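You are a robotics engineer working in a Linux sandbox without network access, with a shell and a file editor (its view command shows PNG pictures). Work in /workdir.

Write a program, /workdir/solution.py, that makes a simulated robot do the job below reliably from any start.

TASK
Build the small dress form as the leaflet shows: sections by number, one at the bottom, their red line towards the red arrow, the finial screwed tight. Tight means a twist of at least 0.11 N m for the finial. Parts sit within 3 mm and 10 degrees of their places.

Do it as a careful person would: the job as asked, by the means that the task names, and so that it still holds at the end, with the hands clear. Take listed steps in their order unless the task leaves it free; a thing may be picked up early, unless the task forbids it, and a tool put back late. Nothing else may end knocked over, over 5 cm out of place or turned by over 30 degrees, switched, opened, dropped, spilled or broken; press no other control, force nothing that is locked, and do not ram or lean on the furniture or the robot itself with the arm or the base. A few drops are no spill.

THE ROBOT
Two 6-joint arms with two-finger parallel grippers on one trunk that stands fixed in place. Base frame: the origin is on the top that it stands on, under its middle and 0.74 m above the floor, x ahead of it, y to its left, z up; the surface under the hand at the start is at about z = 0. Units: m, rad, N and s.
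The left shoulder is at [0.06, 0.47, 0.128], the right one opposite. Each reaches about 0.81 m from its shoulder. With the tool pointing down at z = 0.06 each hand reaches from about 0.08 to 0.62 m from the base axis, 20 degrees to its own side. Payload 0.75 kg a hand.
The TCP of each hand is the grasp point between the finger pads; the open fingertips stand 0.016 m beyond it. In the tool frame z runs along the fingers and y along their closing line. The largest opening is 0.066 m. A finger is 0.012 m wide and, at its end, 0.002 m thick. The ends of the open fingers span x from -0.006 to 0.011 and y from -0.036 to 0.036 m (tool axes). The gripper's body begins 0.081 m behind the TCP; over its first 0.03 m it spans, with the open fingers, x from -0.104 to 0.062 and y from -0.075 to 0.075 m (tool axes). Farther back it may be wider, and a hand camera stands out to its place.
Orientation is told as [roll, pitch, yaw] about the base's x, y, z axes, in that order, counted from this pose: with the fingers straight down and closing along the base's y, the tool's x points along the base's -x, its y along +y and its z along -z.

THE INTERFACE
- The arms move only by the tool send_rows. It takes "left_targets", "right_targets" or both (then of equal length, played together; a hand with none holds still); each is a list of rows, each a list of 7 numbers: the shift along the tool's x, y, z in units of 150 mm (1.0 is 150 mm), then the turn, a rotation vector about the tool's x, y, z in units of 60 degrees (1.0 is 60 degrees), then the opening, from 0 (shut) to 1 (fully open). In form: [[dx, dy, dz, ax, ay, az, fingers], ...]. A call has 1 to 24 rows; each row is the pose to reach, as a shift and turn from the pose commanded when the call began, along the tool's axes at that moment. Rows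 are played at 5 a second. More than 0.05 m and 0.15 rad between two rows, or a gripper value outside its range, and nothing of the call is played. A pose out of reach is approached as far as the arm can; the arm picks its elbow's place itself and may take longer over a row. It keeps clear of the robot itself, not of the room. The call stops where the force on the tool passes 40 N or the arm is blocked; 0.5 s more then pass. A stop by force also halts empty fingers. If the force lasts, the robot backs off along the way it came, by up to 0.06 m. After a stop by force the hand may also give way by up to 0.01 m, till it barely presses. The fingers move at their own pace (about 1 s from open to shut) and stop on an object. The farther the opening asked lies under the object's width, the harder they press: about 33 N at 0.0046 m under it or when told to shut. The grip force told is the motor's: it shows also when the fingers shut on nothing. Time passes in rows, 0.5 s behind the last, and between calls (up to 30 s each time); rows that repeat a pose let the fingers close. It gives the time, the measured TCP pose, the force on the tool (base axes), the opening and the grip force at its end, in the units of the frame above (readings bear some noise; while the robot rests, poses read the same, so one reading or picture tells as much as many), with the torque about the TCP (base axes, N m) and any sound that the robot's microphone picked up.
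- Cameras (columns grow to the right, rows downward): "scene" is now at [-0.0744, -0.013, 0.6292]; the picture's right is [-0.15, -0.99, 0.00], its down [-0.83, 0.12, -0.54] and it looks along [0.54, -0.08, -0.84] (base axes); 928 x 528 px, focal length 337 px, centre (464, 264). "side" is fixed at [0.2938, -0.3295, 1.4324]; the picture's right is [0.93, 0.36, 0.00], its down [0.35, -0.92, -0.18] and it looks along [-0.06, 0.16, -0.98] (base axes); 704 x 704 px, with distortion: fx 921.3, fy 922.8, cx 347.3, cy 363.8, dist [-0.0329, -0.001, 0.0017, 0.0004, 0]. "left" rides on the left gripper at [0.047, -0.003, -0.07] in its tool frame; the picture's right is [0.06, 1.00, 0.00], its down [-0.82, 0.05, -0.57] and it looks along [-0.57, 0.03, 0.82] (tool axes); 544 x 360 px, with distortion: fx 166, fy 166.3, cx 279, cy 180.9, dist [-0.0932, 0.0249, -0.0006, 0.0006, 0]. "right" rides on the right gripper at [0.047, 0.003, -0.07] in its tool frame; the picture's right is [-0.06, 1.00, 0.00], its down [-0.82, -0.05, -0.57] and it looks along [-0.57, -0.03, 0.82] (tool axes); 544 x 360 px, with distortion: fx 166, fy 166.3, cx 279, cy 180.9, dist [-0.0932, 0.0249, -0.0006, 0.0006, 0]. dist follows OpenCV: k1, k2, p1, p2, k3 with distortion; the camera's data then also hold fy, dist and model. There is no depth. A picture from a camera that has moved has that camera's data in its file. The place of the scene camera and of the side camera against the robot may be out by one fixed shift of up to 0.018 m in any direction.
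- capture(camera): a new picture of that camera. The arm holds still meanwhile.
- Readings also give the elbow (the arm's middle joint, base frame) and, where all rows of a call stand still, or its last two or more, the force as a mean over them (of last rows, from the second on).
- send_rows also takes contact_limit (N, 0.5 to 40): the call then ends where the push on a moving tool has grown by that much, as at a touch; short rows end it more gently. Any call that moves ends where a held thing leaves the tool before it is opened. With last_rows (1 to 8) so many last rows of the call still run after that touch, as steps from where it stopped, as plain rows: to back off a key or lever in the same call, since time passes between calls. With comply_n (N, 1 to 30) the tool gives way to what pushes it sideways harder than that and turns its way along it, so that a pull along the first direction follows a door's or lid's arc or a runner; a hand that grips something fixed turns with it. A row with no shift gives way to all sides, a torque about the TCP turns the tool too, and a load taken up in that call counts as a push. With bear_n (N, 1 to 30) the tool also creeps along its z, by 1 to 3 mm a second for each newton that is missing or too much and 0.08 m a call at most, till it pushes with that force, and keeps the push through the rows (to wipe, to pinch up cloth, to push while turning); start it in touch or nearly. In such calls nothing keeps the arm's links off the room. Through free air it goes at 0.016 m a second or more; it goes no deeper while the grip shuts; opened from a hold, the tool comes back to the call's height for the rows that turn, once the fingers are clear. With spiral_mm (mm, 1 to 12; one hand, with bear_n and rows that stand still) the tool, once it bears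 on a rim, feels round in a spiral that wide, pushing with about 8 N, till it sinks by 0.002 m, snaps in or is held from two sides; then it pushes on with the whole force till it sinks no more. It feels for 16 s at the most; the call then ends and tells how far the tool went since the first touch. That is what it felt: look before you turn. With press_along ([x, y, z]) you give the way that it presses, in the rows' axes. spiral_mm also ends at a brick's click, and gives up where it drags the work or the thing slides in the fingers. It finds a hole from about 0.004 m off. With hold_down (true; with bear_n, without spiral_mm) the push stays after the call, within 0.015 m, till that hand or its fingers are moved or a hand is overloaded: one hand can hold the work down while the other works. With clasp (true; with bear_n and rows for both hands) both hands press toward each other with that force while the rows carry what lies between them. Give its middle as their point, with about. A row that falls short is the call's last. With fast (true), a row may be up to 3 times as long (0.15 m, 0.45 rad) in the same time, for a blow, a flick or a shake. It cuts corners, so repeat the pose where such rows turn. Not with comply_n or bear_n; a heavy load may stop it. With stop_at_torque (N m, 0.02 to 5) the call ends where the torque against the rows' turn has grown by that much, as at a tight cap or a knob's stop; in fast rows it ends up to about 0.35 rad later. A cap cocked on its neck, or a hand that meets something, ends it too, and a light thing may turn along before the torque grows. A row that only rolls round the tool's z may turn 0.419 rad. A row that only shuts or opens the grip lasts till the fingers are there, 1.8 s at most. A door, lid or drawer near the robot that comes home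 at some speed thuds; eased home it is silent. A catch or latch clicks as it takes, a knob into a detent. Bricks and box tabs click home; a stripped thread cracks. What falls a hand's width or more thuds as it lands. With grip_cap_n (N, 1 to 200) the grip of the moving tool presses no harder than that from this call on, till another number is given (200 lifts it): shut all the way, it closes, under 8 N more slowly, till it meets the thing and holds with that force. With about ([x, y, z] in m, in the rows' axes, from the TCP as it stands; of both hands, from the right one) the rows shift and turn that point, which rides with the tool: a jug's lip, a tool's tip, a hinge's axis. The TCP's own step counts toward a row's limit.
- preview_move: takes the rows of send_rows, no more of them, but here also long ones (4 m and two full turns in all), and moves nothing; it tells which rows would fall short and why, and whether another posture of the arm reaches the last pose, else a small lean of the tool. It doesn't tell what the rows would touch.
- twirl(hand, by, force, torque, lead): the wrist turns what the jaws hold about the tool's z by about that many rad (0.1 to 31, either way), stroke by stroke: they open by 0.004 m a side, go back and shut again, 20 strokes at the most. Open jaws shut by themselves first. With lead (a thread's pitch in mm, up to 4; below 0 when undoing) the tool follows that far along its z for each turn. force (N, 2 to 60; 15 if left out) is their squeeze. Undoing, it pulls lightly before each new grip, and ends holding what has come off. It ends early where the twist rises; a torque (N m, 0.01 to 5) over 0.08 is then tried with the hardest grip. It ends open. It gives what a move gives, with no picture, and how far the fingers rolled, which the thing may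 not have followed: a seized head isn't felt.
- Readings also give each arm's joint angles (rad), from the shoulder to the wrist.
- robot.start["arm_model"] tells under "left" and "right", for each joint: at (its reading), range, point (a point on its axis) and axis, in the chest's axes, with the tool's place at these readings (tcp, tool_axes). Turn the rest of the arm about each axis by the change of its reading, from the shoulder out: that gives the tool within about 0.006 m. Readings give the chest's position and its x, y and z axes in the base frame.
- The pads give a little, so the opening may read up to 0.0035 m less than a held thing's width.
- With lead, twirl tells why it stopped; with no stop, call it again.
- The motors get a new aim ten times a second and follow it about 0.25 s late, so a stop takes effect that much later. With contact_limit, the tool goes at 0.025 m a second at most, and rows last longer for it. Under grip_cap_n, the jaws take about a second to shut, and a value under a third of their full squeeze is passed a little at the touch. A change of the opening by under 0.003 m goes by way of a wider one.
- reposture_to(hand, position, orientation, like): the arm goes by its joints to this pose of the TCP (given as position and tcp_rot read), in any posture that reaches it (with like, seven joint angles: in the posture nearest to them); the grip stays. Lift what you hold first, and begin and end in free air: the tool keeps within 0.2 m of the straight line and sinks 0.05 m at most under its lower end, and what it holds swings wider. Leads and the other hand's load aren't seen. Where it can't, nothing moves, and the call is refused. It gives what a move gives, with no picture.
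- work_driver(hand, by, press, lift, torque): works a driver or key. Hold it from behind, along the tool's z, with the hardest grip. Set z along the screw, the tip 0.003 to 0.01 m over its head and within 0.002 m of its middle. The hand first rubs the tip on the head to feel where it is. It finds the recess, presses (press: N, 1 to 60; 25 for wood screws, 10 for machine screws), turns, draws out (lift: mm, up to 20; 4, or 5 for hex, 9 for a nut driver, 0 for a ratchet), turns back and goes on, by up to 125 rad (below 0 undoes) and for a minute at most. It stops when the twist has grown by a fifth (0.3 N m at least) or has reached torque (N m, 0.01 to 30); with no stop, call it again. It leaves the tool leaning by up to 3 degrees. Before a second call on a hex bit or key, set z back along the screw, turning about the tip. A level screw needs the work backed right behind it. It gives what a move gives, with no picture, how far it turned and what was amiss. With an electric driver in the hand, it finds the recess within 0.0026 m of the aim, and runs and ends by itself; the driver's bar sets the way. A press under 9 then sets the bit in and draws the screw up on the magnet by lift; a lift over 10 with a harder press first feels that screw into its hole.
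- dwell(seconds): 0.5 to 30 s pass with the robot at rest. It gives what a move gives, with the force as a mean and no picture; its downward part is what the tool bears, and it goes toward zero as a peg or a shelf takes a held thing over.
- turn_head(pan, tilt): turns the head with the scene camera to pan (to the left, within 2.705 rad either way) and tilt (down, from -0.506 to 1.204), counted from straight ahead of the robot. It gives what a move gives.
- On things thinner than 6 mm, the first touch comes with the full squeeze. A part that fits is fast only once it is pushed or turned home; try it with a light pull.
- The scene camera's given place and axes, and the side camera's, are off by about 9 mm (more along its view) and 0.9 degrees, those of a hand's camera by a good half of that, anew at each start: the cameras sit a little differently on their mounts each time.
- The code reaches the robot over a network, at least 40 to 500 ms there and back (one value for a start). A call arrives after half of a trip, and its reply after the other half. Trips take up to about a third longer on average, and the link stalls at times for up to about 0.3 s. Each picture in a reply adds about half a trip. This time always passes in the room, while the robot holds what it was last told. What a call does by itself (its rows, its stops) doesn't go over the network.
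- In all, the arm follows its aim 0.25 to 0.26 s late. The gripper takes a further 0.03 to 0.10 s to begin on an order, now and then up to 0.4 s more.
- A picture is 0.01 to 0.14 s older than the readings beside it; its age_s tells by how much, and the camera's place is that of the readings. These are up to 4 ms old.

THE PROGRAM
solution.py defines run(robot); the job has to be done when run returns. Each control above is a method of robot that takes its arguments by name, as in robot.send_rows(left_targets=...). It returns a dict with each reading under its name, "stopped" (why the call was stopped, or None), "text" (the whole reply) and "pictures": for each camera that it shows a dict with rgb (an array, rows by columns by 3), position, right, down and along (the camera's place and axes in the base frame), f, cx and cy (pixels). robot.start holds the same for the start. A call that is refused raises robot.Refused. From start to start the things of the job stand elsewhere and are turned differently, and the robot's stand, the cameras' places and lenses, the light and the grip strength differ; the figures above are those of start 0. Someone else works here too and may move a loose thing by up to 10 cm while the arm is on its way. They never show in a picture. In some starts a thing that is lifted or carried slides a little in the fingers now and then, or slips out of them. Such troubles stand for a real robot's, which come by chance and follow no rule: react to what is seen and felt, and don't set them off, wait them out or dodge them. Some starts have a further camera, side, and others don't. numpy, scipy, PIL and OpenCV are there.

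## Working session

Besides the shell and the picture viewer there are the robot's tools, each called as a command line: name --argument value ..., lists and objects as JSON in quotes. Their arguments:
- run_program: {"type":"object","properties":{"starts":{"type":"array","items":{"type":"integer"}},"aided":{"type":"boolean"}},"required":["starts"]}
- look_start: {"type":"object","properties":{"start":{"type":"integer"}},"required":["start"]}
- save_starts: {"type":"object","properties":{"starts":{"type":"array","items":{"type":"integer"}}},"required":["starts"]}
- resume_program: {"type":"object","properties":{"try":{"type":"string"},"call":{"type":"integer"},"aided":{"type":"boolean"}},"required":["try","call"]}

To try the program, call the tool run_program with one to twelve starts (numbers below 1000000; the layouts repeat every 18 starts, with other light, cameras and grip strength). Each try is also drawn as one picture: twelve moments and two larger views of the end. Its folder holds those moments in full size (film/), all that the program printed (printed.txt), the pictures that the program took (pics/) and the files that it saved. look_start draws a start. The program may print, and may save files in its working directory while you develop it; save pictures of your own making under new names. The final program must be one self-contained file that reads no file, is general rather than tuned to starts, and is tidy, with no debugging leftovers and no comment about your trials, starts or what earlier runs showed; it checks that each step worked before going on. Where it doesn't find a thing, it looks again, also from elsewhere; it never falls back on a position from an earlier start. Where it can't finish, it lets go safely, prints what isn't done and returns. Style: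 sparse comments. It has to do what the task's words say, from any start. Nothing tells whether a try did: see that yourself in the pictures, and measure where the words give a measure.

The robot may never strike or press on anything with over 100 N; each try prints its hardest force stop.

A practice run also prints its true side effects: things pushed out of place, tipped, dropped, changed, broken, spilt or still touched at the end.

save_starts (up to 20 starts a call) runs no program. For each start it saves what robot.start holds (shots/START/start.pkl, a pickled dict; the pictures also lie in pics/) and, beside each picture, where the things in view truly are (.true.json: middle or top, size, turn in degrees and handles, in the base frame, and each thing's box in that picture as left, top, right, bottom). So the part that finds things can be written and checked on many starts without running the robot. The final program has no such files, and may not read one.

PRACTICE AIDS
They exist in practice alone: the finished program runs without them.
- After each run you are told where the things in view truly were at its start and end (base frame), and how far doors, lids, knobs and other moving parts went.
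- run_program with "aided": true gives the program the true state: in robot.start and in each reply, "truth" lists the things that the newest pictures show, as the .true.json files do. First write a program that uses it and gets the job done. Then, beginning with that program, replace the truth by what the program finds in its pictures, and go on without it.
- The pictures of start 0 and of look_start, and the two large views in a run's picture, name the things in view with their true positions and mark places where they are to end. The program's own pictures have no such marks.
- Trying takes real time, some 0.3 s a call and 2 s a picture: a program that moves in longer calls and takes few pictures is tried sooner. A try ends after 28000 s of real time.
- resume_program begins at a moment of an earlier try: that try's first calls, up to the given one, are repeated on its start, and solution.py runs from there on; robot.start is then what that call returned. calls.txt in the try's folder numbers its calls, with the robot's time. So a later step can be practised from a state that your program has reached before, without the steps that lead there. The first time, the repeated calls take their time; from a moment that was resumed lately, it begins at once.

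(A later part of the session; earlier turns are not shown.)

```bash
cd /workdir && cat src/kit.py src/plan.py
```

```text
POLE, HOLDER, FOOT, SOCKET = 0.247, 0.035, 0.034, 0.023
POLE_END, LYING = Pose(-Z * POLE / 2), rot(Y * np.pi / 2)
PITCH, THREAD = 0.001, 0.006
WOOD, CLOTH, BROWN, HOLE, INK, PLAIN = range(6)
DIGITS = {
    1: [(12.8, 4.2), (18, 6.9), (18, -6.9), (12.5, -6.9), (22.8, -6.9)],
    2: [(12.7, 3.6), (14.2, 5.9), (17.2, 6.4), (20.2, 5.4), (20.9, 2.9), (18.7, -0.6), (14.7, -3.6), (12.7, -7),
        (22.2, -7)],
    3: [(12.8, 4.4), (17.1, 6.6), (20.8, 4.7), (19.8, 1.2), (15.8, 0.2), (20.3, -1), (21.1, -4.3), (17.3, -6.6),
        (12.5, -4.3)],
    4: [(23.8, -3.4), (12.5, -3.4), (20.3, 7.3), (20.3, -7.5)],
    5: [(21.6, 6.5), (13.8, 6.5), (13.3, 0.2), (17.8, 1.4), (21.1, -0.8), (20.8, -4.8), (17.1, -6.5), (12.8, -4.3)],
    6: [(21.7, 4.5), (18.3, 6.6), (14.5, 4.2), (13.7, -1.8), (15.5, -6), (19, -6.6), (21.7, -3.8), (20.8, 0.2),
        (18, 1), (14.5, -0.8)],
    7: [(8.2, 2.4), (14.2, 2.4), (10.5, -2.6)],
}


def trace(corners, count):
    """Evenly spaced points along a line of corners, with their tangents."""
    corners = np.array(corners, float)
    gone = np.r_[0, np.cumsum(norm(np.diff(corners, axis=0)))]
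    at = (np.arange(count) + 0.5) * gone[-1] / count
    index = np.searchsorted(gone, at) - 1
    tangents = unit(np.diff(corners, axis=0))[index]
    return corners[index] + tangents * (at - gone[index])[:, None], tangents


def square(half, centre, count):
    return trace([centre + [x * half, y * half, 0] for x, y in ((1, 1), (-1, 1), (-1, -1), (1, -1), (1, 1))], count)


def edges(eye, groups):
    """An outline as points, tangents and kinds, from groups of (points, tangents, a point inside, kind)."""
    return (np.vstack([points for points, *_ in groups]),
            np.vstack([t * np.sign(dot(np.cross(t, p - inner), eye - p))[:, None] for p, t, inner, _ in groups]),
            np.concatenate([np.full(len(points), kind) for points, *_, kind in groups]))


class Part:
    """A piece of the kit, with its origin half way up its hole and its red line towards -y.

    Its rings are (height, half length, back, front) or (height, radius), in mm.
    """

    def __init__(self, name, side, rings, digit=None, bore=0, hold=13, squeeze=200, press=0):
        self.name, self.side, self.digit, self.squeeze = name, side, digit, squeeze
        self.bore, self.press = bore / 1000, press / 1000
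        self.rings = np.array([ring + ring[-1:] * (4 - len(ring)) for ring in rings]) / 1000
        self.height = self.rings[-1, 0]
        self.reach, back, front = self.rings[:, 1:].max(0)
        self.width = back + front
        self.gap = np.clip(self.width + 0.02, 0.045, OPEN)
        self.hold = np.array([0, (back - front) / 2, hold / 1000 - self.height / 2])
        angle = np.linspace(0, 2 * np.pi, 48, endpoint=False)
        self.circle = np.c_[np.cos(angle), np.sin(angle), 0 * angle]
        x, y, _ = self.circle.T / np.linalg.norm(self.circle, 2.4 if digit else 2, axis=1)
        self.mesh = np.array([np.c_[x * half, y * np.where(y > 0, back, front), 0 * x + z - self.height / 2]
                              for z, half, back, front in self.rings])
        self.cloud = self.mesh[[0, len(rings) // 2, -1], ::4].reshape(-1, 3)
        self.pose, self.last_seen, self.views, self.mirages = None, None, [], []
        self.may_be_upturned = False

    def mark(self, pose):
        """The point by which the part is spotted: a section's hole in the face that is up, else the middle."""
        return pose(Z * np.copysign(self.height / 2, pose.R[2, 2]) * bool(self.digit))

    def found_at(self, pose):
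        """Where both ends look alike, a lying part counts as toppled from where it stood, or off the board."""
        last = self.last_seen or Pose([*np.clip(pose.p[:2], 0.02 - BOARD, BOARD - 0.02), 0])
        upward = Z + (last.R[:, 2] if last.tilt > 0.8 else unit((pose.p - last.p) * [1, 1, 0]))
        self.pose = self.last_seen = pose @ Pose(R=DOWN) if self.bore and pose.R[:, 2] @ upward < 0 else pose

    def outline(self, eye):
        mesh, top = self.mesh, Z * self.height / 2
        around = unit(np.roll(mesh, -1, 1) - np.roll(mesh, 1, 1))
        up = np.diff(mesh, axis=0)
        facing = dot(np.cross(around[1:] + around[:-1], up), eye - mesh[1:]) > 0
        seen = np.vstack([np.full(48, eye[2] < -top[2]), facing, np.full(48, eye[2] > top[2])])
        rims = seen[1:] != seen[:-1]
        flanks = facing & ~(np.roll(facing, 1, 1) & np.roll(facing, -1, 1))
        groups = [(*trace([p, p + step], int(norm(step) / self.reach * 7) + 1), 0 * top, self.side)
                  for p, step in zip(mesh[:-1][flanks], up[flanks])]
        end, centre = (-1, top) if eye[2] > 0 else (0, -top)
        if abs(eye[2]) > top[2] and self.digit:
            rims[end] = False
            digit = [top + [x / 1000, y / 1000, 0] for x, y in DIGITS[self.digit]]
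            groups += [(mesh[end], around[end], centre, WOOD), (*square(0.006, centre, 24), centre, HOLE)]
            groups += [(*trace(digit, 30), top, INK)] * bool(end)
        if (abs(eye[2]) if self.bore else -eye[2]) > top[2] + 0.2 * norm(eye) and not self.digit:
            groups.append((mesh[end][~rims[end]], around[end][~rims[end]], centre, PLAIN))
            groups += [(self.circle[::2] * self.bore / 2 + centre, around[0, ::2], centre, HOLE)] * bool(self.bore)
        groups.append((mesh[rims], around[rims], 0 * top, self.side))
        return edges(eye, groups)


def kit():
    """The parts in the leaflet's order."""
    faces = [(40, 28, 25), (42.5, 30.5, 26.7), (39, 26, 25.7), (31, 20, 22), (33, 20.7, 23.5), (38.5, 24, 33.2),
             (42.5, 25, 26), (17.7, 16, 14.5)]
    bulges = {7: [(8, 45, 24, 24), (15, 36, 20, 20)]}
    grips = {5: dict(hold=18), 7: dict(hold=10, squeeze=16, press=2.5)}
    sections = [Part(f'section {k}', CLOTH, [(0, *faces[k - 1]), *bulges.get(k, []), (22, *faces[k])], k,
                     **grips.get(k, {})) for k in DIGITS]
    return [Part('pole', PLAIN, [(0, 5), (POLE * 500, 5), (POLE * 1000, 5)], hold=58),
            Part('spacer', BROWN, [(0, 15), (8, 13.5), (32, 13.5), (40, 15)], bore=16, hold=22), *sections,
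            Part('neck piece', CLOTH, [(0, 13.5), (18, 12.5)], bore=15, hold=12),
            Part('finial', BROWN, [(0, 12.7), (11, 11.7), (17, 13.2), (23, 13.5), (28, 11.5), (32, 5)], hold=20)]


def shank(eye, low, high, count):
    """The edges of a stretch of the pole; heights count from its lower end."""
    corners = sorted((np.array([x, y, 0]) for x in (-0.005, 0.005) for y in (-0.005, 0.005)),
                     key=lambda c: np.cross(eye, c)[2] / dot(eye[:2] - c[:2], eye[:2]))[::3]
    stud = 0.003 * unit(np.cross(Z, eye))
    groups = []
    for corner, side in zip(corners, (-stud, stud)):
        line = [corner + (side - corner) * ramp(z, 0.228, 0.236) + Z * z for z in np.linspace(low, high, 60)]
        groups.append((*trace(line, count), Z * low, PLAIN))
    return groups


def pole_edges(low, high, count=40):
    def outline(eye):
        across = 0.004 * unit(np.cross(Z, eye))
        lower_end = [(*trace([across, -across], 12), Z, PLAIN)]
        return edges(eye, shank(eye, max(low, 0.003), high, count) + ([] if low else lower_end))
    return outline


def holder_edges(eye):
    """The block on the board with the pole in it; the origin is the pole's lower end."""
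    middle = Z * HOLDER / 2
    faces = [sign * half for half in (0.015 * X, 0.015 * Y, middle) for sign in (1, -1)]
    groups = shank(eye, HOLDER + 0.02, 0.15, 24)
    for seen, unseen in itertools.product(faces, repeat=2):
        if seen @ unseen == 0 and seen @ (eye - middle - seen) > 0 > unseen @ (eye - middle - unseen):
            along = 0.015 * unit(np.cross(seen, unseen))
            groups.append((*trace(middle + seen + unseen + [along, -along], 10), middle, WOOD))
    return edges(eye, groups)


def foot_edges(eye, bare=True):
    """The foot's rim, arrow, socket and boss; the origin is the socket's mouth, and the arrow points along -y."""
    rim, tangents = trace([[0.068 * np.cos(a), 0.068 * np.sin(a), -0.0325] for a in np.linspace(0, 2 * np.pi, 90)], 48)
    used = rim @ unit(eye * [1, 1, 0]) > -0.03
    arrow = np.array([(-9, -27, -22), (0, -57, -23), (9, -27, -22)]) / 1000
    socket = [(*square(0.0052, 0 * Z, 24), 0 * Z, HOLE), (*square(0.016, 0 * Z, 24), 0 * Z, PLAIN)]
    return edges(eye, [(rim[used], tangents[used], -0.0325 * Z, PLAIN), (*trace(arrow, 24), arrow.mean(0), PLAIN),
                       *socket * bare])
def block(*spans):
    return np.array(list(itertools.product(*[np.linspace(a, b, int((b - a) / 18) + 2) for a, b in spans]))) / 1000


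HAND = np.vstack([block((-20, 20), (-75, 75), (-110, -81)), block((35, 62), (-14, 14), (-100, -73)),
                  block((-105, -88), (-21, 21), (-130, -96)), block((-80, -30), (-21, 21), (-140, -105)),
                  block((-35, 35), (-40, 40), (-190, -120))])
FINGER = np.array([(x, y, z) for z in range(16, -80, -12) for y in (0, 7 - z / 4)
                   for x in (-5 + z / 6, 13 - z / 3.5)]) / 1000


def post(a, b, radius, top):
    """An obstacle: all that lies within a radius of a level segment and below a top."""
    return [*a[:2], *b[:2], radius, top]


def distance(points, posts):
    """From each point to the nearest obstacle."""
    least = np.full(points.shape[:-1], 1.0)
    for ax, ay, bx, by, radius, top in posts:
        x, y, u, v = points[..., 0] - ax, points[..., 1] - ay, bx - ax, by - ay
        share = np.clip((x * u + y * v) / (u * u + v * v + 1e-9), 0, 1)
        least = np.minimum(least, np.maximum(np.hypot(x - share * u, y - share * v) - radius, points[..., 2] - top))
    return least


def footprint(part, pose):
    points = pose(part.cloud)
    middle = points.mean(0)
    axes = np.linalg.svd((points - middle)[:, :2], full_matrices=False)[2]
    long, short = np.abs((points - middle)[:, :2] @ axes.T).max(0)
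    half = axes[0] * max(long - short, 0)
    return post(middle[:2] - half, middle[:2] + half, short + 0.002, points[:, 2].max())


def slope(right, left):
    """The leaflet as obstacles, from the ends of its lower edge."""
    along = unit(np.subtract(left, right))
    back = np.cross(along, Z)
    return [post(right + 0.02 * along + back * depth, left - 0.02 * along + back * depth, 0.03, top)
            for depth, top in zip(np.linspace(0.03, 0.16, 6), np.minimum(np.arange(1, 7) * 0.054, 0.27))]


def pedestal(arm):
    """The room round an arm's own base that the robot keeps its hand out of."""
    return [post(arm.shoulder, arm.shoulder, 0.115, 0.085), post(arm.shoulder, arm.shoulder, 0.065, 0.175)]


def floor(points):
    return np.where((np.abs(points[..., :2]) < BOARD).all(-1), MAT, 0.0)


def hand_points(gap):
    finger = FINGER + Y * gap / 2
    return np.vstack([HAND, finger, finger * [1, -1, 1]])


def off_floor(pose):
    """A hand pose, raised as far as needed for the open fingertips to clear the board and the table."""
    tips = pose(block((-2, 8.5), (-35, 35), (16, 16)))
    return pose + Z * max((floor(tips) - tips[:, 2]).max() + 0.0005, 0)


def clearance(arm, q, posts, gap=OPEN, carried=None, ground=0.01):
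    """The room around the arm for each joint set; the table counts as farther off by ground."""
    elbow, wrist, tcp, _, axes = arm.chain(np.atleast_2d(q))
    cloud = hand_points(gap) if carried is None else np.vstack([hand_points(gap), carried])
    points = np.einsum('kij,nj->kni', axes, cloud) + tcp[:, None]
    links = np.concatenate([np.linspace(elbow, wrist, 10, axis=1), (elbow + arm.shoulder)[:, None] / 2], 1)
    return np.min([distance(points, posts).min(1), (points[..., 2] - floor(points)).min(1) + ground,
                   distance(links, posts).min(1) - 0.04,
                   distance(points, pedestal(arm)).min(1) + 0.015], axis=0)


def passable(arm, poses, posts, gap=OPEN):
    """The least room along a row of nearby poses; below zero where the joints cannot follow it."""
    for read in map(arm.reading_for, poses):
        if arm.slack(read) < 0.03 or distance(read(hand_points(gap)), pedestal(arm)).min() < 0:
            return -1.0
    q = np.array([arm.joints(pose) for pose in poses])
    return clearance(arm, q, posts, gap).min() if np.abs(np.diff(q, axis=0)).max(initial=0) < 1.5 else -1.0


def route(arm, goal, posts):
    """Joint sets that lead to a true pose with room to spare."""
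    start, end = arm.joints(arm.pose), arm.joints(goal)
    carried = arm.load and arm.in_hand(arm.load.cloud)
    room = lambda q: clearance(arm, q, posts, arm.gap, carried, 0.0)
    first, last = room([start, end])
    pace = np.array([0.4, 0.4, 0.35, 0.15, 0.2, 0.1])

    def lifted(pose, rise, pull):
        return arm.joints(pose + (Z * rise + (arm.shoulder - pose.p) * [pull, pull, 0]))

    def shortfall(stops):
        q = np.vstack([np.linspace(a, b, int(norm((b - a) * pace) / 0.015) + 2) for a, b in zip(stops, stops[1:])])
        gone = np.r_[0, np.cumsum(norm(np.diff(q, axis=0) * pace))]
        wanted = np.minimum(np.minimum(first + 0.1 * gone, last + 0.1 * (gone[-1] - gone)) - 0.003, 0.025)
        return (wanted - room(q)).max()

    random = np.random.default_rng(0)
    routes = [[start, end]]
    for _ in range(150):
        a, b = [lifted(pose, random.uniform(0, 0.2), random.uniform(-0.1, 0.5)) for pose in (arm.pose, goal)]
        between = a + (b - a) * random.uniform(0, 1, 6)
        stops = [[a], [b], [a, b], [between], [a, between, b]][random.integers(5)]
        if all((q > arm.limits[:, 0] + 0.15).all() and (q < arm.limits[:, 1] - 0.15).all()
               and q[2] > arm.crook + 0.35 and q[4] > 0.3 for q in stops):
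            routes.append([start, *stops, end])
    lack, way = 0.015, None
    for stops in sorted(routes, key=lambda stops: norm(np.diff(stops, axis=0) * pace).sum()):
        lack, way = min((lack, way), (shortfall(stops), stops), key=lambda pair: pair[0])
        if lack <= 0:
            break
    if lack > 0: note('route shortfall', lack, first, last)  #D
    if way is None:
        raise Trouble(f'there is no free way for the {arm.name} arm')
    shifts = np.linspace(arm.joints(arm.read) - start, arm.joints(arm.reading_for(goal)) - end, len(way))
    return way + shifts
```

```bash
cd /workdir && cat lib.py && cat src/dbg.py && cat dry.py && ls runs/042_start110 runs/042_start110/pics | head -60
```

```text
import pickle,glob,json,os,sys
for _f in os.environ.get('SRC','base dbg arm kit see plan bench job').split(): exec(compile(open(f'/workdir/src/{_f}.py').read(),f'/workdir/src/{_f}.py','exec'))
np.set_printoptions(precision=2,suppress=True,linewidth=200)
class Fake:
    def __init__(s,n=0): s.start=pickle.load(open(f'/workdir/shots/{n}/start.pkl','rb'))
def load(run,start='*'): return pickle.load(open(glob.glob(f'/workdir/runs/{int(run):03d}_start{start}/log.pkl')[0],'rb'))
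def view_of(d):
    v=View(dict(rgb=cv2.imdecode(d['png'],1),right=X,down=Y,along=Z,position=Z,f=d['focal'][0],fy=d['focal'][1],cx=d['centre'][0]+.5,cy=d['centre'][1]+.5,dist=d['dist']),d['gains'])
    v.pose=Pose(*d['pose']); v.d=d; v.name=d['name']; TRUTH.clear(); TRUTH.update(d['truth'])
    if 'hidden' in d: v.hidden=cv2.imdecode(d['hidden'],0)>0
    return v
def save(n,a):
    a=np.clip(a,0,255).astype(np.uint8); cv2.imwrite('/workdir/v/'+n+'.png',np.ascontiguousarray(a[...,::-1]) if a.ndim==3 else a)
def tile(ims,cols):
    ims=[a if a.ndim==3 else np.dstack([a]*3) for a in ims]
    H=max(a.shape[0] for a in ims);W=max(a.shape[1] for a in ims)
    ims=[np.pad(a,((0,H-a.shape[0]),(0,W-a.shape[1]),(0,0))) for a in ims]
    while len(ims)%cols: ims.append(ims[0]*0)
    return np.vstack([np.hstack(ims[i:i+cols]) for i in range(0,len(ims),cols)])
def plane(v,P,ext,res,ticks=0.01):
    a,b=np.meshgrid(np.arange(ext[0],ext[1],res),np.arange(ext[3],ext[2],-res))
    uv=v.project(P(np.stack([a,b,a*0],-1))).astype(np.float32)
    im=np.clip(cv2.remap(v.rgb,uv[...,0],uv[...,1],cv2.INTER_CUBIC),0,255)
    if ticks:
        m=(np.abs(wrap(a,ticks))<res*.99)&(np.abs(wrap(b,ticks))<res*.99); im[m]=[0,255,255]
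        im[(np.abs(a)<res*2)&(np.abs(b)<res*2)]=[255,0,0]
    return im
def crop(v,p,r,size=380,gamma=1,pts=None):
    u=v.project(np.array(p,float)); k=size/(2*r)
    im=cv2.warpAffine(v.rgb,np.array([[k,0,size/2-k*u[0]],[0,k,size/2-k*u[1]]]),(size,size),flags=cv2.INTER_CUBIC)
    im=(np.clip(im,0,255)/255)**gamma*255
    if pts is not None:
        for q in (v.project(pts)-u)*k+size/2:
            if np.abs(q).max()<5000: cv2.circle(im,(int(round(q[0])),int(round(q[1]))),1,(255,0,255),-1)
    return np.ascontiguousarray(im[::-1,::-1]) if v.name!='scene' else im
def job_at(run,start,call):
    cp=load(run,start)['cp'][call]; f=Fake(0); f.start=dict(f.start,**cp['start']); j=restore(f,cp); TRUTH.update(cp['truth']); return j
def pic(run,start,name,centre):
    d=f'/workdir/runs/{int(run):03d}_start{start}/pics/{name}'
    p=json.load(open(d+'.json')); p['rgb']=cv2.imread(d+'.png')[...,::-1]
    v=View(p); v.name=name.split('_')[1]; v.pose=Pose([-centre[0],-centre[1],0])@v.told
    f=fit_board(v); v.fitted=bool(f)
    if f: v.pose=f[0]
    return v
import pickle, time
LOG = {'views': [], 'moves': []}
TRUTH = {}
CLOCK = [0, 0]
def fmt(d):
    d = np.asarray(d, float)
    return '[' + ' '.join('%.1f' % x for x in d[:3] * 1e3) + (' | ' + ' '.join('%.1f' % x for x in d[3:] / DEG) if len(d) > 3 else '') + ']'
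def fp(p):
    return 'None' if p is None else fmt(p.p) + ' yaw %.1f tilt %.1f' % (p.yaw / DEG, p.tilt / DEG)
def note(*a):
    print('%4d %5.0fs v%d' % (CLOCK[1], CLOCK[0], len(LOG['views'])), *a)
def truth(name):
    k = [n for n in TRUTH if name in n]
    if not k: return None
    t = TRUTH[k[0]]; b = TRUTH['dress form kit board']
    W = upright([*b['centre'][:2], 0], (b['yaw'] + 90) * DEG).inv
    P = W @ upright(t['centre'], t['yaw'] * DEG); P.t = t['tilt']
    return P
def ft(name):
    t = truth(name)
    return '' if t is None else '(true %s yaw %.0f tilt %d)' % (fmt(t.p), t.yaw / DEG, t.t)
class Spy:
    def __init__(s, robot):
        s.r = robot; s.start = robot.start; s.Refused = robot.Refused; s.see(robot.start)
    def see(s, r):
        for t in r.get('truth') or []: TRUTH[t['name']] = t
        if 'clock' in r: CLOCK[0] = r['clock']
    def __getattr__(s, n):
        def f(**k):
            CLOCK[1] += 1
            r = getattr(s.r, n)(**k); s.see(r)
            extra = [l for l in r['text'].split('\n') if not l.startswith(('clock', 'left_', 'right_', 'chest', 'head', 'taken', 'stops so far', 'left joints', 'right joints')) and 'every row is in reach' not in l]
            if extra: note('   >>', n, {a: b for a, b in k.items() if 'targets' not in a}, ' / '.join(extra))
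            return r
        return f
def keep_view(name, view, arm=None, fit=None):
    d = dict(name=name, call=CLOCK[1], png=cv2.imencode('.png', view.raw.astype(np.uint8))[1], pose=(view.pose.p, view.pose.R), focal=view.focal, centre=view.centre, dist=view.dist, gains=view.gains, truth=dict(TRUTH),
             fit=fit and (fit[0].p, fit[0].R, fit[1]))
    if arm: d.update(read=(arm.read.p, arm.read.R), aim=(arm.aim.p, arm.aim.R), tcp=(arm.pose.p, arm.pose.R), eye=(arm.eye.p, arm.eye.R), mount=(arm.mount.p, arm.mount.R), gap=arm.gap, force=arm.force, torque=arm.torque, base=(arm.base.p, arm.base.R))
    LOG['views'].append(d)
def keep_move(arm, options):
    LOG['moves'].append(dict(name=arm.name, call=CLOCK[1], t=CLOCK[0], read=(arm.read.p, arm.read.R), aim=(arm.aim.p, arm.aim.R), q=arm.joints(arm.read), qa=arm.joints(arm.aim), force=arm.force, torque=arm.torque, gap=arm.gap, options=options))
def state(arm, *a):
    note(arm.name, *a, 'at', fmt(arm.pose.p), 'lag', fmt(arm.read - arm.aim), 'F', arm.force, 'T', arm.torque, 'gap %.1f' % (arm.gap * 1e3))
def dump():
    pickle.dump(LOG, open('log.pkl', 'wb'))
TN = {'pole': 'pole', 'spacer': 'spacer', 'neck piece': 'neck', 'finial': 'finial', **{f'section {k + 1}': n for k, n in enumerate('thigh hip belly waist rib bust shoulder'.split())}}
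def true_pose(part):
    P = truth(TN[part.name])
    return P and P @ Pose([0, -part.hold[1], 0])

def plain(o, parts):
    if isinstance(o, Pose): return ('Pose', o.p, o.R)
    if isinstance(o, Part): return ('Part', parts.index(o))
    if isinstance(o, (list, tuple)): return ('L' if isinstance(o, list) else 'T', [plain(x, parts) for x in o])
    if isinstance(o, (View, Arm, Spy)): return ('V', None)
    return ('V', o.copy() if isinstance(o, np.ndarray) else o)
def unplain(o, parts):
    if o[0] == 'Pose': return Pose(o[1], o[2])
    if o[0] == 'Part': return parts[o[1]]
    if o[0] in 'LT': return (list if o[0] == 'L' else tuple)(unplain(x, parts) for x in o[1])
    return o[1]
def checkpoint(job, label):
    f = lambda o, skip: {k: plain(v, job.parts) for k, v in vars(o).items() if k not in skip}
    start = {k: v for k, v in job.robot.start.items() if k != 'pictures'}
    LOG.setdefault('cp', {})[CLOCK[1]] = dict(label=label, job=f(job, ('robot', 'arms', 'parts')), arms=[f(a, ('robot', 'reply')) for a in job.arms], poses=plain([p.pose for p in job.parts], job.parts), truth=dict(TRUTH), clock=list(CLOCK), start=start)
    note('CHECKPOINT', label)
def restore(robot, cp):
    job = Job(robot)
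    new = dict(TRUTH); TRUTH.update(cp['truth']); TRUTH.update(new); CLOCK[1] = cp['clock'][1]
    for k, v in cp['job'].items(): setattr(job, k, unplain(v, job.parts))
    for p, pose in zip(job.parts, unplain(cp['poses'], job.parts)): p.pose = pose
    job.arms = []
    for d in cp['arms']:
        a = Arm.__new__(Arm); a.robot = robot
        for k, v in d.items(): setattr(a, k, unplain(v, job.parts))
        job.arms.append(a)
    return job

def fe(part, pose, sign=1):
    T = truth(TN[part.name])
    if pose is None: return 'None'
    if T is None: return fp(pose) if sign > 0 else ''
    d = pose(part.hold * Y) - T.p
    return '<%.1f %.1f %.1f%s t%.0f/%d>' % (*(d * 1e3 * sign), ' y%.0f' % (sign * wrap(pose.yaw - T.yaw) / DEG) if part.digit else '', pose.tilt / DEG, T.t)
def fault(job, where, arm, part): pass
# offline planner test: real first scene picture (arms may hide parts -> truth fills in), perfect arm
from lib import *
import lib
def truths(s):
    T={}
    for f in glob.glob(f'/workdir/shots/{s}/**/*.true.json',recursive=True)+glob.glob(f'/workdir/shots/{s+18}/**/*.true.json',recursive=True):
        j=json.load(open(f)); j=j if isinstance(j,list) else j.get('things',j)
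        for t in j: T[t['name']]=t
    return T
def send(self,aims,**o):
    for a,b in zip([self.aim]+aims,aims):
        d=a-b
        assert norm(d[:3])<0.05 and norm(d[3:])<0.15,(d,)
    self.aim=self.read=aims[-1]; CLOCK[0]+=len(aims)*.2+.8; CLOCK[1]+=1
    self.gap=self.opening*OPEN or CUR[0].width-.001
CUR=[None];OUT=[]
def note(*a):
    if a[0]=='plan': OUT.append('%s:%s%s%s'%(a[1][0]+a[1][-1],a[3][0],a[4][5:],'' if a[6]=='None' else '>' if a[5]=='pick' else 'DRAG'))
    if 'route' in a[0]: OUT.append('(sf%.0f)'%(a[1]*1e3))
    if a[0] in('rejected','TROUBLE'): OUT.append(a[0])
def make(s):
    TRUTH.clear();TRUTH.update(truths(s%18));CLOCK[:]=0,0
    f=Fake(s);j=Job(f);j.base=base=Pose([*-np.array(TRUTH['dress form kit board']['centre'][:2]),0])
    j.socket, j.holder = upright([-0.05, 0, 0.043], -90 * DEG), upright([0.07, 0.16, MAT])
    T=truth('leaflet'); j.leaflet=slope(T([.21,-.0965,0]),T([-.21,-.0965,0]))
    j.arms=[Arm(f,n,base) for n in('left','right')]
    for p in j.parts:
        p.pose=true_pose(p)
        t=truth(TN[p.name]).t*DEG
        if t>0:
            out=X*np.sign(p.pose.p[0]) if abs(p.pose.p[0])-.14>abs(p.pose.p[1])-.43 else Y*np.sign(p.pose.p[1])
            p.pose=Pose(p.pose.p,rot(np.cross(Z,out)*t)@p.pose.R)
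    return j
def patch():
    Arm.send=send; lib.DEAD_BAND*=0; lib.note=note; lib.checkpoint=lambda *a:0
    Arm.look=lambda *a,**k:None; Arm.reaches=lambda *a:True; Job.scene=lambda *a:None; Job.inspect=Job.survey=Job.watch_foot=lambda *a:None; lib.fit_held=lambda s,p,*a:lib.fit_edges(s,p); lib.fit_held_pole=lambda o,s,p,*a:(1,p)
    od=Job.drag
    def drag(self,arm,part,hand,spot): od(self,arm,part,hand,spot); part.pose=spot
    Job.drag=drag
    lib.fit_edges=lambda s,p,*a,**k:([o(np.array([.1,.05,.3])) for _,o in s] and 1,p); LOG['views']+=[{},{}]
if __name__=='__main__':
  patch()
  for s in map(int,sys.argv[1:]):
    j=make(s); OUT.clear(); t0=time.time()
    if os.environ.get('MOVE'):
        rng=np.random.default_rng(s)
        for p in j.parts[1:]:
            for _ in range(50):
                P=p.pose+np.r_[rng.uniform(-.07,.07,2),0,0,0,rng.uniform(-3,3)]; c=P(p.cloud); fl=floor(c)
                if p.pose.tilt<.01 and fl.min()==fl.max() and distance(c,j.posts([p])+[post(a.shoulder,a.shoulder,.11,1) for a in j.arms]).min()>.008: P.p[2]=fl[0]+p.height/2; p.pose=P; break
    try:
        j.park()
        for a in j.arms[::-1]: j.park(a); j.calibrate(a)
        for p in j.parts: CUR[0]=p; w=fp(p.pose); j.persist(j.advance)
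        OUT.append('%s%.0f'%(j.stance()[0].name,j.stance()[2]/DEG)); j.screw(np.zeros(3),s==0)
    except Trouble as e: OUT.append(str(e)+w)
    print(s,' '.join(OUT),'%.0fs cpu %.0f'%(CLOCK[0],time.time()-t0))
runs/042_start110:
calls.txt
film
film.png
log.pkl
pics
printed.txt
solution.py

runs/042_start110/pics:
000_left.json
000_left.png
000_right.json
000_right.png
000_scene.json
000_scene.png
000_side.json
000_side.png
002_scene.json
002_scene.png
006_scene.json
006_scene.png
009_right.json
009_right.png
013_right.json
013_right.png
016_right.json
016_right.png
019_right.json
019_right.png
021_right.json
021_right.png
024_right.json
024_right.png
028_left.json
028_left.png
032_left.json
032_left.png
035_left.json
035_left.png
038_left.json
038_left.png
040_left.json
040_left.png
043_left.json
043_left.png
046_left.json
046_left.png
054_left.json
054_left.png
055_scene.json
055_scene.png
056_scene.json
056_scene.png
070_left.json
070_left.png
075_left.json
075_left.png
078_left.json
078_left.png
```

```bash
cd /workdir && cat src/base.py src/arm.py
```

```text
"""Builds the dress form: pole, spacer, sections one to seven, neck piece, finial.

All places are in the board's frame: origin on the table under the board's middle, x ahead, z up.
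The grid on the board calibrates the cameras and, through them, the arms.
"""
import contextlib
import itertools

import cv2
import numpy as np
from scipy import ndimage
from scipy.spatial.transform import Rotation

X, Y, Z = np.eye(3)
DEG = np.pi / 180
DOWN = np.diag([-1.0, 1.0, -1.0])
MAT = 0.009
BOARD = np.array([0.14, 0.43])
GRID = 0.05
MAT_COLOUR = np.array([96.0, 120.0, 97.0])


class Trouble(Exception):
    """A step did not work."""


class Stopped(Trouble):
    """A move ended early."""


class Lost(Trouble):
    """Trying again would not help."""


def rot(vector):
    return Rotation.from_rotvec(vector).as_matrix()


def rotvec(matrix):
    return Rotation.from_matrix(matrix).as_rotvec()


def norm(v):
    return np.linalg.norm(v, axis=-1)


def unit(v):
    return v / np.maximum(norm(v), 1e-12)[..., None]


def dot(a, b):
    return (a * b).sum(-1)


def wrap(value, period=2 * np.pi):
    return (value + period / 2) % period - period / 2


def ramp(value, low, high):
    return np.clip((value - low) / (high - low), 0, 1)


def blur(image, size):
    return cv2.GaussianBlur(image.astype(np.float32), (0, 0), size)


class Pose:
    def __init__(self, p=(0, 0, 0), R=np.eye(3)):
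        self.p, self.R = np.array(p, float), np.array(R, float)

    def __matmul__(self, other):
        return Pose(self(other.p), self.R @ other.R)

    def __call__(self, points):
        return np.asarray(points) @ self.R.T + self.p

    def __add__(self, step):
        """Shifted by three numbers, and turned about its own origin by three more."""
        return Pose(self.p + step[:3], rot(step[3:]) @ self.R if len(step) > 3 else self.R)

    def __sub__(self, other):
        return np.r_[self.p - other.p, rotvec(self.R @ other.R.T)]

    @property
    def inv(self):
        return Pose(-self.p @ self.R, self.R.T)

    @property
    def yaw(self):
        return np.arctan2(self.R[1, 0], self.R[0, 0])

    @property
    def tilt(self):
        return np.arccos(np.clip(self.R[2, 2], -1, 1))


def upright(p, yaw=0.0):
    return Pose(p, rot(Z * yaw))


def tool(p, heading, lean=0.0):
    """A hand pose whose fingers point down, swung towards the heading by the lean."""
    return Pose(p, rot(Z * heading) @ rot(-Y * lean) @ DOWN)


class View:
    """A picture with its camera; the colours are balanced on the green mat."""

    def __init__(self, picture, gains=None):
        self.raw = np.asarray(picture['rgb'])[..., :3].astype(np.float32)
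        smooth = blur(self.raw, 1)
        lit = (smooth[..., 1] > 25) & (smooth.max(2) < 245)
        greenness = lambda balance: lit * (np.log(smooth * balance + 8) @ [-1.2, 2, -0.8])
        if gains is None:
            gains = MAT_COLOUR / np.median(smooth[greenness(1) >= np.percentile(greenness(1), 94)], axis=0)
        for _ in range(2):
            green = greenness(gains) > 0.3
            if green.sum() > 12000:
                gains = MAT_COLOUR / np.median(smooth[green], axis=0)
        self.green = cv2.morphologyEx(green.astype(np.uint8), cv2.MORPH_CLOSE, np.ones((5, 5), np.uint8))
        self.gains, self.rgb = gains, (self.raw * gains).astype(np.float32)
        axes = np.array([picture['right'], picture['down'], picture['along']]).T
        self.told = Pose(picture['position'], rot(rotvec(axes)))
        self.pose = self.told
        self.focal = np.array([picture['f'], picture.get('fy', picture['f'])])
        self.centre = np.array([picture['cx'], picture['cy']]) - 0.5
        self.dist = np.array(picture.get('dist', np.zeros(5)), float)

    def distortion(self, x, y):
        k1, k2, p1, p2, k3 = self.dist
        r = np.minimum(x * x + y * y, 6)
        return (1 + r * (k1 + r * (k2 + r * k3)),
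                2 * p1 * x * y + p2 * (r + 2 * x * x), p1 * (r + 2 * y * y) + 2 * p2 * x * y)

    def project(self, points):
        q = (points - self.pose.p) @ self.pose.R
        depth = np.maximum(q[..., 2], 0.1 * norm(q) + 1e-9)
        x, y = q[..., 0] / depth, q[..., 1] / depth
        gain, dx, dy = self.distortion(x, y)
        return np.stack([x * gain + dx, y * gain + dy], -1) * self.focal + self.centre

    def rays(self, pixels):
        """Directions in the camera's axes."""
        u, v = np.moveaxis((pixels - self.centre) / self.focal, -1, 0)
        x, y = u, v
        for _ in range(24):
            gain, dx, dy = self.distortion(x, y)
            x, y = (x + (u - dx) / gain) / 2, (y + (v - dy) / gain) / 2
        return np.stack([x, y, np.ones_like(x)], -1)

    def on_level(self, pixels, height):
        rays = self.rays(np.asarray(pixels, float)) @ self.pose.R.T
        return self.pose.p + rays * ((height - self.pose.p[2]) / np.minimum(rays[..., 2], -1e-3))[..., None]


def grid_points(view):
    """Rays to the mat's lines, the axis that each line fixes, metres per pixel across it, and a weight."""
    mat = cv2.erode(view.green, np.ones((7, 7), np.uint8), borderValue=0)
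    gy, gx = np.gradient(cv2.GaussianBlur(np.log(view.rgb.mean(2) + 10), (0, 0), 1.1))
    (xy, xx), yy = np.gradient(gx), np.gradient(gy, axis=0)
    curve = np.hypot((xx - yy) / 2, xy) - (xx + yy) / 2
    on = (mat > 0) & (curve > 0.008)
    angle = 0.5 * np.arctan2(2 * xy[on], (xx - yy)[on]) + np.pi / 2
    across = np.c_[np.cos(angle), np.sin(angle)]
    offset = across * (0.8 * dot(np.c_[gx[on], gy[on]], across) / curve[on])[:, None]
    pixels = np.argwhere(on)[:, ::-1] + offset
    places = view.on_level(pixels, MAT)
    along = np.abs(view.on_level(pixels + across[:, ::-1] * [1, -1], MAT) - places)[:, :2]
    axis = along.argmin(1)
    scale = np.abs(view.on_level(pixels + across, MAT) - places)[np.arange(len(axis)), axis] + 1e-5
    keep = ((np.abs(offset).max(1, initial=0) < 0.52) & (along.min(1, initial=1) < 0.4 * scale) & (scale < 0.004)
            & (norm(places - view.pose.p) < max(0.5, 1.5 * view.pose.p[2])))
    return view.rays(pixels[keep]), axis[keep], scale[keep], np.minimum(curve[on][keep] / 0.02, 1)


def fit_grid(view, search=0.0):
    """The camera's pose from the mat's grid, with its information matrix, or None."""
    rays, axis, scale, weight = grid_points(view)
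    if min(np.sum(axis == 0), np.sum(axis == 1)) < 30:
        return None
    origin = np.array([GRID / 2, 0])
    index = np.arange(len(axis))

    def refine(pose):
        for width in (5, 4, 3, 2, 1.5, 1, 1, 0.7, 0.7):
            way = rays @ pose.R.T
            way = way * ((MAT - pose.p[2]) / np.minimum(way[:, 2], -1e-3))[:, None]
            miss = wrap((pose.p + way)[index, axis] - origin[axis], GRID) / scale
            normal = np.eye(3)[axis] - np.outer(way[index, axis] / way[:, 2], Z)
            slope = np.c_[normal, np.cross(way, normal)] / scale[:, None]
            trust = weight / (1 + (miss / width) ** 2) ** 2
            information = slope.T @ (slope * trust[:, None])
            pose = pose + np.linalg.solve(information + np.diag([1e4] * 3 + [1e2] * 3), -slope.T @ (trust * miss))
        return weight[np.abs(miss) < 0.8].sum() / weight.sum(), pose, information

    starts = [view.pose]
    if search:
        some = np.argsort(scale)[:len(axis) * 4 // 5:max(1, len(axis) // 400)]
        turns = rot(list(itertools.product(np.arange(-search, search + 1e-6, 2 * DEG), repeat=3))) @ view.pose.R
        way = np.einsum('kij,nj->kni', turns, rays[some])
        run = np.where(axis[some] == 0, way[..., 0], way[..., 1]) / np.maximum(-way[..., 2], 1e-3)
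        found = []
        for rise in np.linspace(-0.016, 0.016, 5):
            place = run * (view.pose.p[2] + rise - MAT) + (view.pose.p[:2] - origin)[axis[some]]
            phase = (np.exp(2j * np.pi / GRID * place) * weight[some]) @ np.eye(2)[axis[some]]
            strength = np.abs(phase).sum(1)
            for k in np.argsort(-strength)[:2]:
                shift = np.r_[-np.angle(phase[k]) * GRID / (2 * np.pi), rise]
                found.append((strength[k], Pose(view.pose.p + shift, turns[k])))
        starts += [pose for _, pose in sorted(found, key=lambda f: -f[0])[:4]]
    share, pose, information = max(map(refine, starts), key=lambda f: f[0])
    pose.p[:2] = view.pose.p[:2] + wrap(pose.p[:2] - view.pose.p[:2], GRID)
    return (pose, information) if share > 0.65 else None


def fit_board(view):
    """As fit_grid, for a camera that may be out by a whole square: the board's outline settles which."""
    fit = fit_grid(view, 8 * DEG)
    if fit is None:
        return None
    guess, view.pose = view.pose, fit[0]
    lit = view.rgb[::3, ::3].max(2) > 60
    places = view.on_level(np.argwhere(lit)[:, ::-1] * 3, MAT)[:, :2]
    green = view.green[::3, ::3][lit] > 0

    def misfit(shift):
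        inside = (np.abs(places + shift[:2]) < BOARD).all(1)
        return 5 * np.sum(green & ~inside) + np.sum(inside & ~green) + (norm(fit[0].p + shift - guess.p) / 0.005) ** 2

    shifts = [np.array([i, j, 0]) * GRID for i in (-1, 0, 1) for j in (-1, 0, 1)]
    return fit[0] + min(shifts, key=misfit), fit[1]


def find_board(view):
    """The rough pose of the robot's base in the board's frame, or None."""
    green = cv2.morphologyEx(view.green, cv2.MORPH_OPEN, np.ones((5, 5), np.uint8))
    labels, count = ndimage.label(cv2.dilate(green, np.ones((25, 25), np.uint8)))
    found = []
    for k in range(1, count + 1):
        places = view.on_level(np.argwhere((labels == k) & (green > 0))[::3, ::-1], MAT)[:, :2]
        middle, size, angle = cv2.minAreaRect(places.astype(np.float32))
        if size[0] > size[1]:
            size, angle = size[::-1], angle + 90
        found.append((norm(np.array(size) - 2 * BOARD), upright([*middle, 0], wrap(angle * DEG, np.pi)).inv))
    error, base = min(found, key=lambda f: f[0], default=(1, None))
    return base if error < 0.12 else None
OPEN = 0.066
PAD = Pose([0.0035, 0, 0.008])
DEAD_BAND = np.array([2, 9, 6, 3, 3, 3]) / 1000


class Arm:
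    """One arm: its kinematics, its calibration against the board, and its moves."""

    def __init__(self, robot, name, base):
        self.robot, self.name, self.base = robot, name, base
        self.side = 1 if name == 'left' else -1
        model = robot.start['arm_model'][name]
        shoulder, elbow, wrist, tcp = np.array([model['point'][k] for k in (1, 3, 5)] + [model['tcp']])
        self.shoulder = base(shoulder + robot.start['chest position'])
        self.lengths = norm(elbow - shoulder), norm(wrist - elbow), norm(tcp - wrist)
        self.limits = np.array(model['range'])[[0, 1, 3, 4, 5, 6]]
        outward = unit((wrist - shoulder) * [1, 1, 0])
        self.crook = np.arctan2((elbow - shoulder) @ outward, (elbow - shoulder)[2]) - model['at'][1]
        self.home = tool([*self.shoulder[:2] + [0.24, 0.03 * self.side], 0.22], -self.side * 45 * DEG)
        self.take(robot.start)
        self.aim, self.lead = self.read, np.zeros(6)
        self.opening = 1.0
        self.load = self.in_hand = self.first_gap = None
        self.mount = self.read.inv @ base @ View(robot.start['pictures'][name]).told
        self.evidence = np.eye(self.sensitivity(self.read, self.read.p).shape[1])
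        self.moments = np.zeros(len(self.evidence))
        self.errors = np.zeros(len(self.evidence))
        self.local = self.read.p, np.zeros(6)
        self.gains = None

    def take(self, reply):
        get = lambda key: np.array(reply[f'{self.name}_{key}'], float)
        self.read = self.base @ Pose(get('position'), Rotation.from_euler('xyz', get('tcp_rot')).as_matrix() @ DOWN)
        self.force, self.torque, self.gap = get('force'), get('torque'), float(get('finger_gap'))
        self.reply = reply

    def chain(self, q):
        """Elbow, wrist, TCP, the forearm's axes and the tool's axes, for one or many joint sets."""
        q = np.asarray(q)
        upper = Rotation.from_euler('ZY', np.stack([q[..., 0], q[..., 1] + self.crook], -1))
        fore = Rotation.from_euler('ZY', np.stack([q[..., 0], q[..., 1] + q[..., 2]], -1))
        hand = fore * Rotation.from_euler('ZYZ', q[..., 3:])
        elbow = self.shoulder + upper.apply(Z * self.lengths[0])
        wrist = elbow + fore.apply(Z * self.lengths[1])
        return elbow, wrist, wrist + hand.apply(Z * self.lengths[2]), fore.as_matrix(), hand.as_matrix()

    def joints(self, pose):
        a, b, c = self.lengths
        way = pose.p - c * pose.R[:, 2] - self.shoulder
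        bend = np.arccos(np.clip((way @ way - a * a - b * b) / (2 * a * b), -1, 1))
        rise = np.arctan2(norm(way[:2]), way[2]) - np.arctan2(b * np.sin(bend), a + b * np.cos(bend))
        heading = np.arctan2(way[1], way[0])
        m = (rot(Z * heading) @ rot(Y * (rise + bend))).T @ pose.R
        return np.array([heading, rise - self.crook, bend + self.crook, np.arctan2(m[1, 2], m[0, 2]),
                         np.arccos(np.clip(m[2, 2], -1, 1)), np.arctan2(m[2, 1], -m[2, 0])])

    def slack(self, read):
        """How far the joints stay from their ends and from straight, in radians."""
        q = self.joints(read)
        return min((q - self.limits[:, 0]).min(), (self.limits[:, 1] - q).min(), q[2] - self.crook - 0.25, q[4] - 0.2)

    def axes(self, q):
        elbow, wrist, _, fore, hand = self.chain(q)
        bend = fore @ rot(Z * q[3])[:, 1]
        return (np.array([self.shoulder, self.shoulder, elbow, wrist, wrist, wrist]),
                np.array([Z, fore[:, 1], fore[:, 1], fore[:, 2], bend, hand[:, 2]]))

    def sensitivity(self, read, point):
        """How the camera's mount, the base, joint offsets and sag each shift and turn a point of the hand."""
        at, axes = self.axes(self.joints(read))
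        jacobian = np.c_[np.cross(axes, point - at), axes].T
        masses = (at[2], 0.9, 2), (at[3], 0.6, 3), ((at[3] + read.p) / 2, 0.7, 5)
        load = sum(dot(np.cross(c - at, -9.8 * m * Z), axes) * (np.arange(6) < n) for c, m, n in masses)
        return np.c_[np.kron(np.diag([0.004, 0.007]), read.R), np.eye(6)[:, :3] * [0.02, 0.02, 0.0005],
                     0.035 * jacobian, 0.004 * (jacobian * load)[:, 1:5]]

    def true_for(self, read):
        place, rest = self.local
        near = np.exp(-(norm(read.p - place) / 0.15) ** 2)
        return read + (self.sensitivity(read, read.p)[:, 6:] @ self.errors[6:] + near * rest)

    def reading_for(self, pose):
        read = pose
        for _ in range(2):
            read = read + (pose - self.true_for(read))
        return read

    @property
    def pose(self):
        return self.true_for(self.read)

    @property
    def parked(self):
        return norm(self.pose.p - self.home.p) < 0.05

    @property
    def held(self):
        return self.pose @ self.in_hand

    @property
    def holding(self):
        return self.load is not None and 0.8 * self.load.width - 0.002 < self.gap < self.load.width + 0.002

    @property
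    def eye(self):
        """The camera in the tool's frame."""
        return self.mount + self.errors[:6] * np.repeat([0.004, 0.007], 3)

    def look(self, picture=None, unsure=False):
        """A view from the hand; where it shows the grid, the calibration learns from it."""
        view = View(picture or self.robot.capture(camera=self.name)['pictures'][self.name], self.gains)
        self.gains = view.gains
        self.local = self.read.p, np.zeros(6)
        view.pose = self.pose @ self.eye
        unsure = unsure or not self.moments.any()
        fit = fit_board(view) if unsure else fit_grid(view, 2 * DEG)
        view.fitted = fit is not None and (unsure or norm(fit[0].p - view.pose.p) < 0.015)
        if view.fitted:
            if norm(fit[0].p - view.pose.p) > 0.7 * GRID:
                note('RESET', self.name, self.moments.any())  #D
                self.evidence, self.moments = np.eye(len(self.errors)), 0 * self.errors
            doubt = np.linalg.inv(fit[1] + np.eye(6))
            play = np.diag([0.0007] * 3 + [0.003] * 3) ** 2
            slope = self.sensitivity(self.read, (self.read @ self.mount).p)
            weighted = slope.T @ np.linalg.inv(doubt + play)
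            surprise = fit[0] - self.pose @ self.eye
            self.moments += weighted @ (surprise + slope @ self.errors)
            self.evidence += weighted @ slope
            self.errors = np.linalg.solve(self.evidence, self.moments)
            rest = play @ np.linalg.solve(doubt + play, fit[0] - self.pose @ self.eye)
            self.local = self.read.p, (self.pose @ self.eye + rest) @ self.eye.inv - self.pose
            note(self.name, 'look', fmt(surprise), 'rest', fmt(rest))  #D
        view.pose = self.pose @ self.eye
        keep_view(self.name, view, self, fit)  #D
        return view

    def steer_by(self, view, part):
        """Where the grid is out of sight, a part seen from elsewhere tells where the hand is."""
        def shifted(sight, pose, rise):
            return fit_edges([(sight, part.outline)], pose, [0.005, 0.005, rise, 0, 0, 0])

        known = part.pose
        _, close = best(match([view], part, part.mark(pose)) for pose in (known, shifted(view, known, 0)[1]))
        if close and max(close.tilt, known.tilt) > 0.8:
            _, known = shifted(part.views[0], close + (known.p - close.p) * [1, 1, 0], 0)
        quality, seen = shifted(view, known, 0.003)
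        if quality > 0.4:
            self.local = self.read.p, known - seen
            view.pose = self.pose @ self.eye
            note('steer by %.2f' % quality, fmt(self.local[1]))  #D

    def rows(self, aims):
        rows, turn = [], np.zeros(3)
        for aim in aims:
            step = self.aim.inv @ aim
            short = rotvec(step.R)
            turn = min(short, short - 2 * np.pi * unit(short), key=lambda way: norm(way - turn))
            rows.append([*map(float, np.r_[step.p / 0.15, turn / (60 * DEG), self.opening])])
        return {f'{self.name}_targets': rows}

    def poses(self, q):
        _, _, places, _, axes = self.chain(q)
        return list(map(Pose, places, axes))

    def send(self, aims, **options):
        step = aims[0] - self.aim
        if norm(step[:3]) > 0.045 or norm(step[3:]) > 0.14:
            aims = [self.aim + step / 2, *aims]
        for first in range(0, len(aims), 24):
            batch = aims[first:first + 24]
            try:
                self.take(self.robot.send_rows(**self.rows(batch), **options))
            except self.robot.Refused as refusal:
                self.relax()
                raise Trouble(f'a move was refused ({refusal})')
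            self.aim = batch[-1]
            keep_move(self, options)  #D
            if self.reply['stopped'] or 'out of reach' in self.reply['text']:
                self.aim, self.lead = self.read, np.zeros(6)
                raise Stopped(f'the {self.name} arm stopped short ({self.reply["stopped"] or "out of reach"})')

    def follow(self, path, rest=3, free=True, **options):
        """Moves through joint sets, the aim leading each joint by its friction's dead band."""
        at, aims = self.joints(self.read), []
        for q in path:
            moves = np.abs(q - at) > 0.002
            self.lead = np.where(moves, np.sign(q - at) * DEAD_BAND, self.lead)
            at = np.where(moves, q, at)
            aims.append(q + self.lead)
        self.send(self.poses(aims + aims[-1:] * rest), **options)
        if free:
            self.relax()

    def relax(self):
        """In free air, what is left between aim and reading is sag, and later moves keep it."""
        self.aim = self.poses([self.joints(self.read) + self.lead])[0]

    def path(self, poses, speed):
        at, path = self.read, []
        for pose in poses:
            step = self.reading_for(pose) - at
            count = int(max(norm(step[:3]) / (0.2 * speed), norm(step[3:]) / 0.1)) + 1
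            path += [self.joints(at + step * (k + 1) / count) for k in range(count)]
            at = at + step
        return path

    def line(self, *poses, speed=0.1, **options):
        self.follow(self.path(poses, speed), **options)

    def settle(self, pose, within=0.001, frame=Pose(), way=-Z):
        """Comes at a pose anew, every joint turning as it will further along the way, till a frame of the hand is there."""
        self.relax()
        for _ in range(4):
            miss = pose - self.pose @ frame
            if norm(np.cross(miss[:3], way)) < within and abs(miss[:3] @ way) < 0.0025 and norm(miss[3:]) < DEG:
                break
            goal = (pose + np.clip(-0.3 * miss, -0.0004, 0.0004)) @ frame.inv
            q, onward = [self.joints(self.reading_for(goal + way * gone)) for gone in (0, 0.01)]
            back = q - onward - np.sign(onward - q) * DEAD_BAND
            self.follow([q + back * share for share in (1, 1, 0.7, 0.4, 0.15, 0)])
            note(self.name, '  settle', _, fmt(miss), '->', fmt(pose - self.pose @ frame))  #D

    def sweep(self, route, **options):
        self.follow(self.spaced(route), **options)

    def reaches(self, route, poses):
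        """Whether the robot would play a route and some poses after it without meeting itself."""
        path = self.spaced(route)
        aims = self.poses(path[::-len(path) // 16][::-1]) + [self.reading_for(pose) for pose in poses]
        return f'{self.name} hand would fall short' not in self.robot.preview_move(**self.rows(aims))['text']

    def spaced(self, route):
        q = np.vstack([np.linspace(a, b, 400) for a, b in zip(route, route[1:])])
        _, _, places, _, axes = self.chain(q)
        turns = norm(rotvec(axes[1:] @ axes[:-1].transpose(0, 2, 1)))
        cost = np.r_[0, np.cumsum(np.maximum(norm(np.diff(places, axis=0)) / 0.033, turns / 0.1))]
        stops = np.linspace(0, cost[-1], int(cost[-1]) + 2)[1:]
        return q[np.searchsorted(cost, stops - 1e-9)]

    def grip(self, width, **options):
        self.opening = float(np.clip(width / OPEN, 0, 1))
        with contextlib.suppress(Stopped):
            self.send([self.aim] * 2, **options)
```

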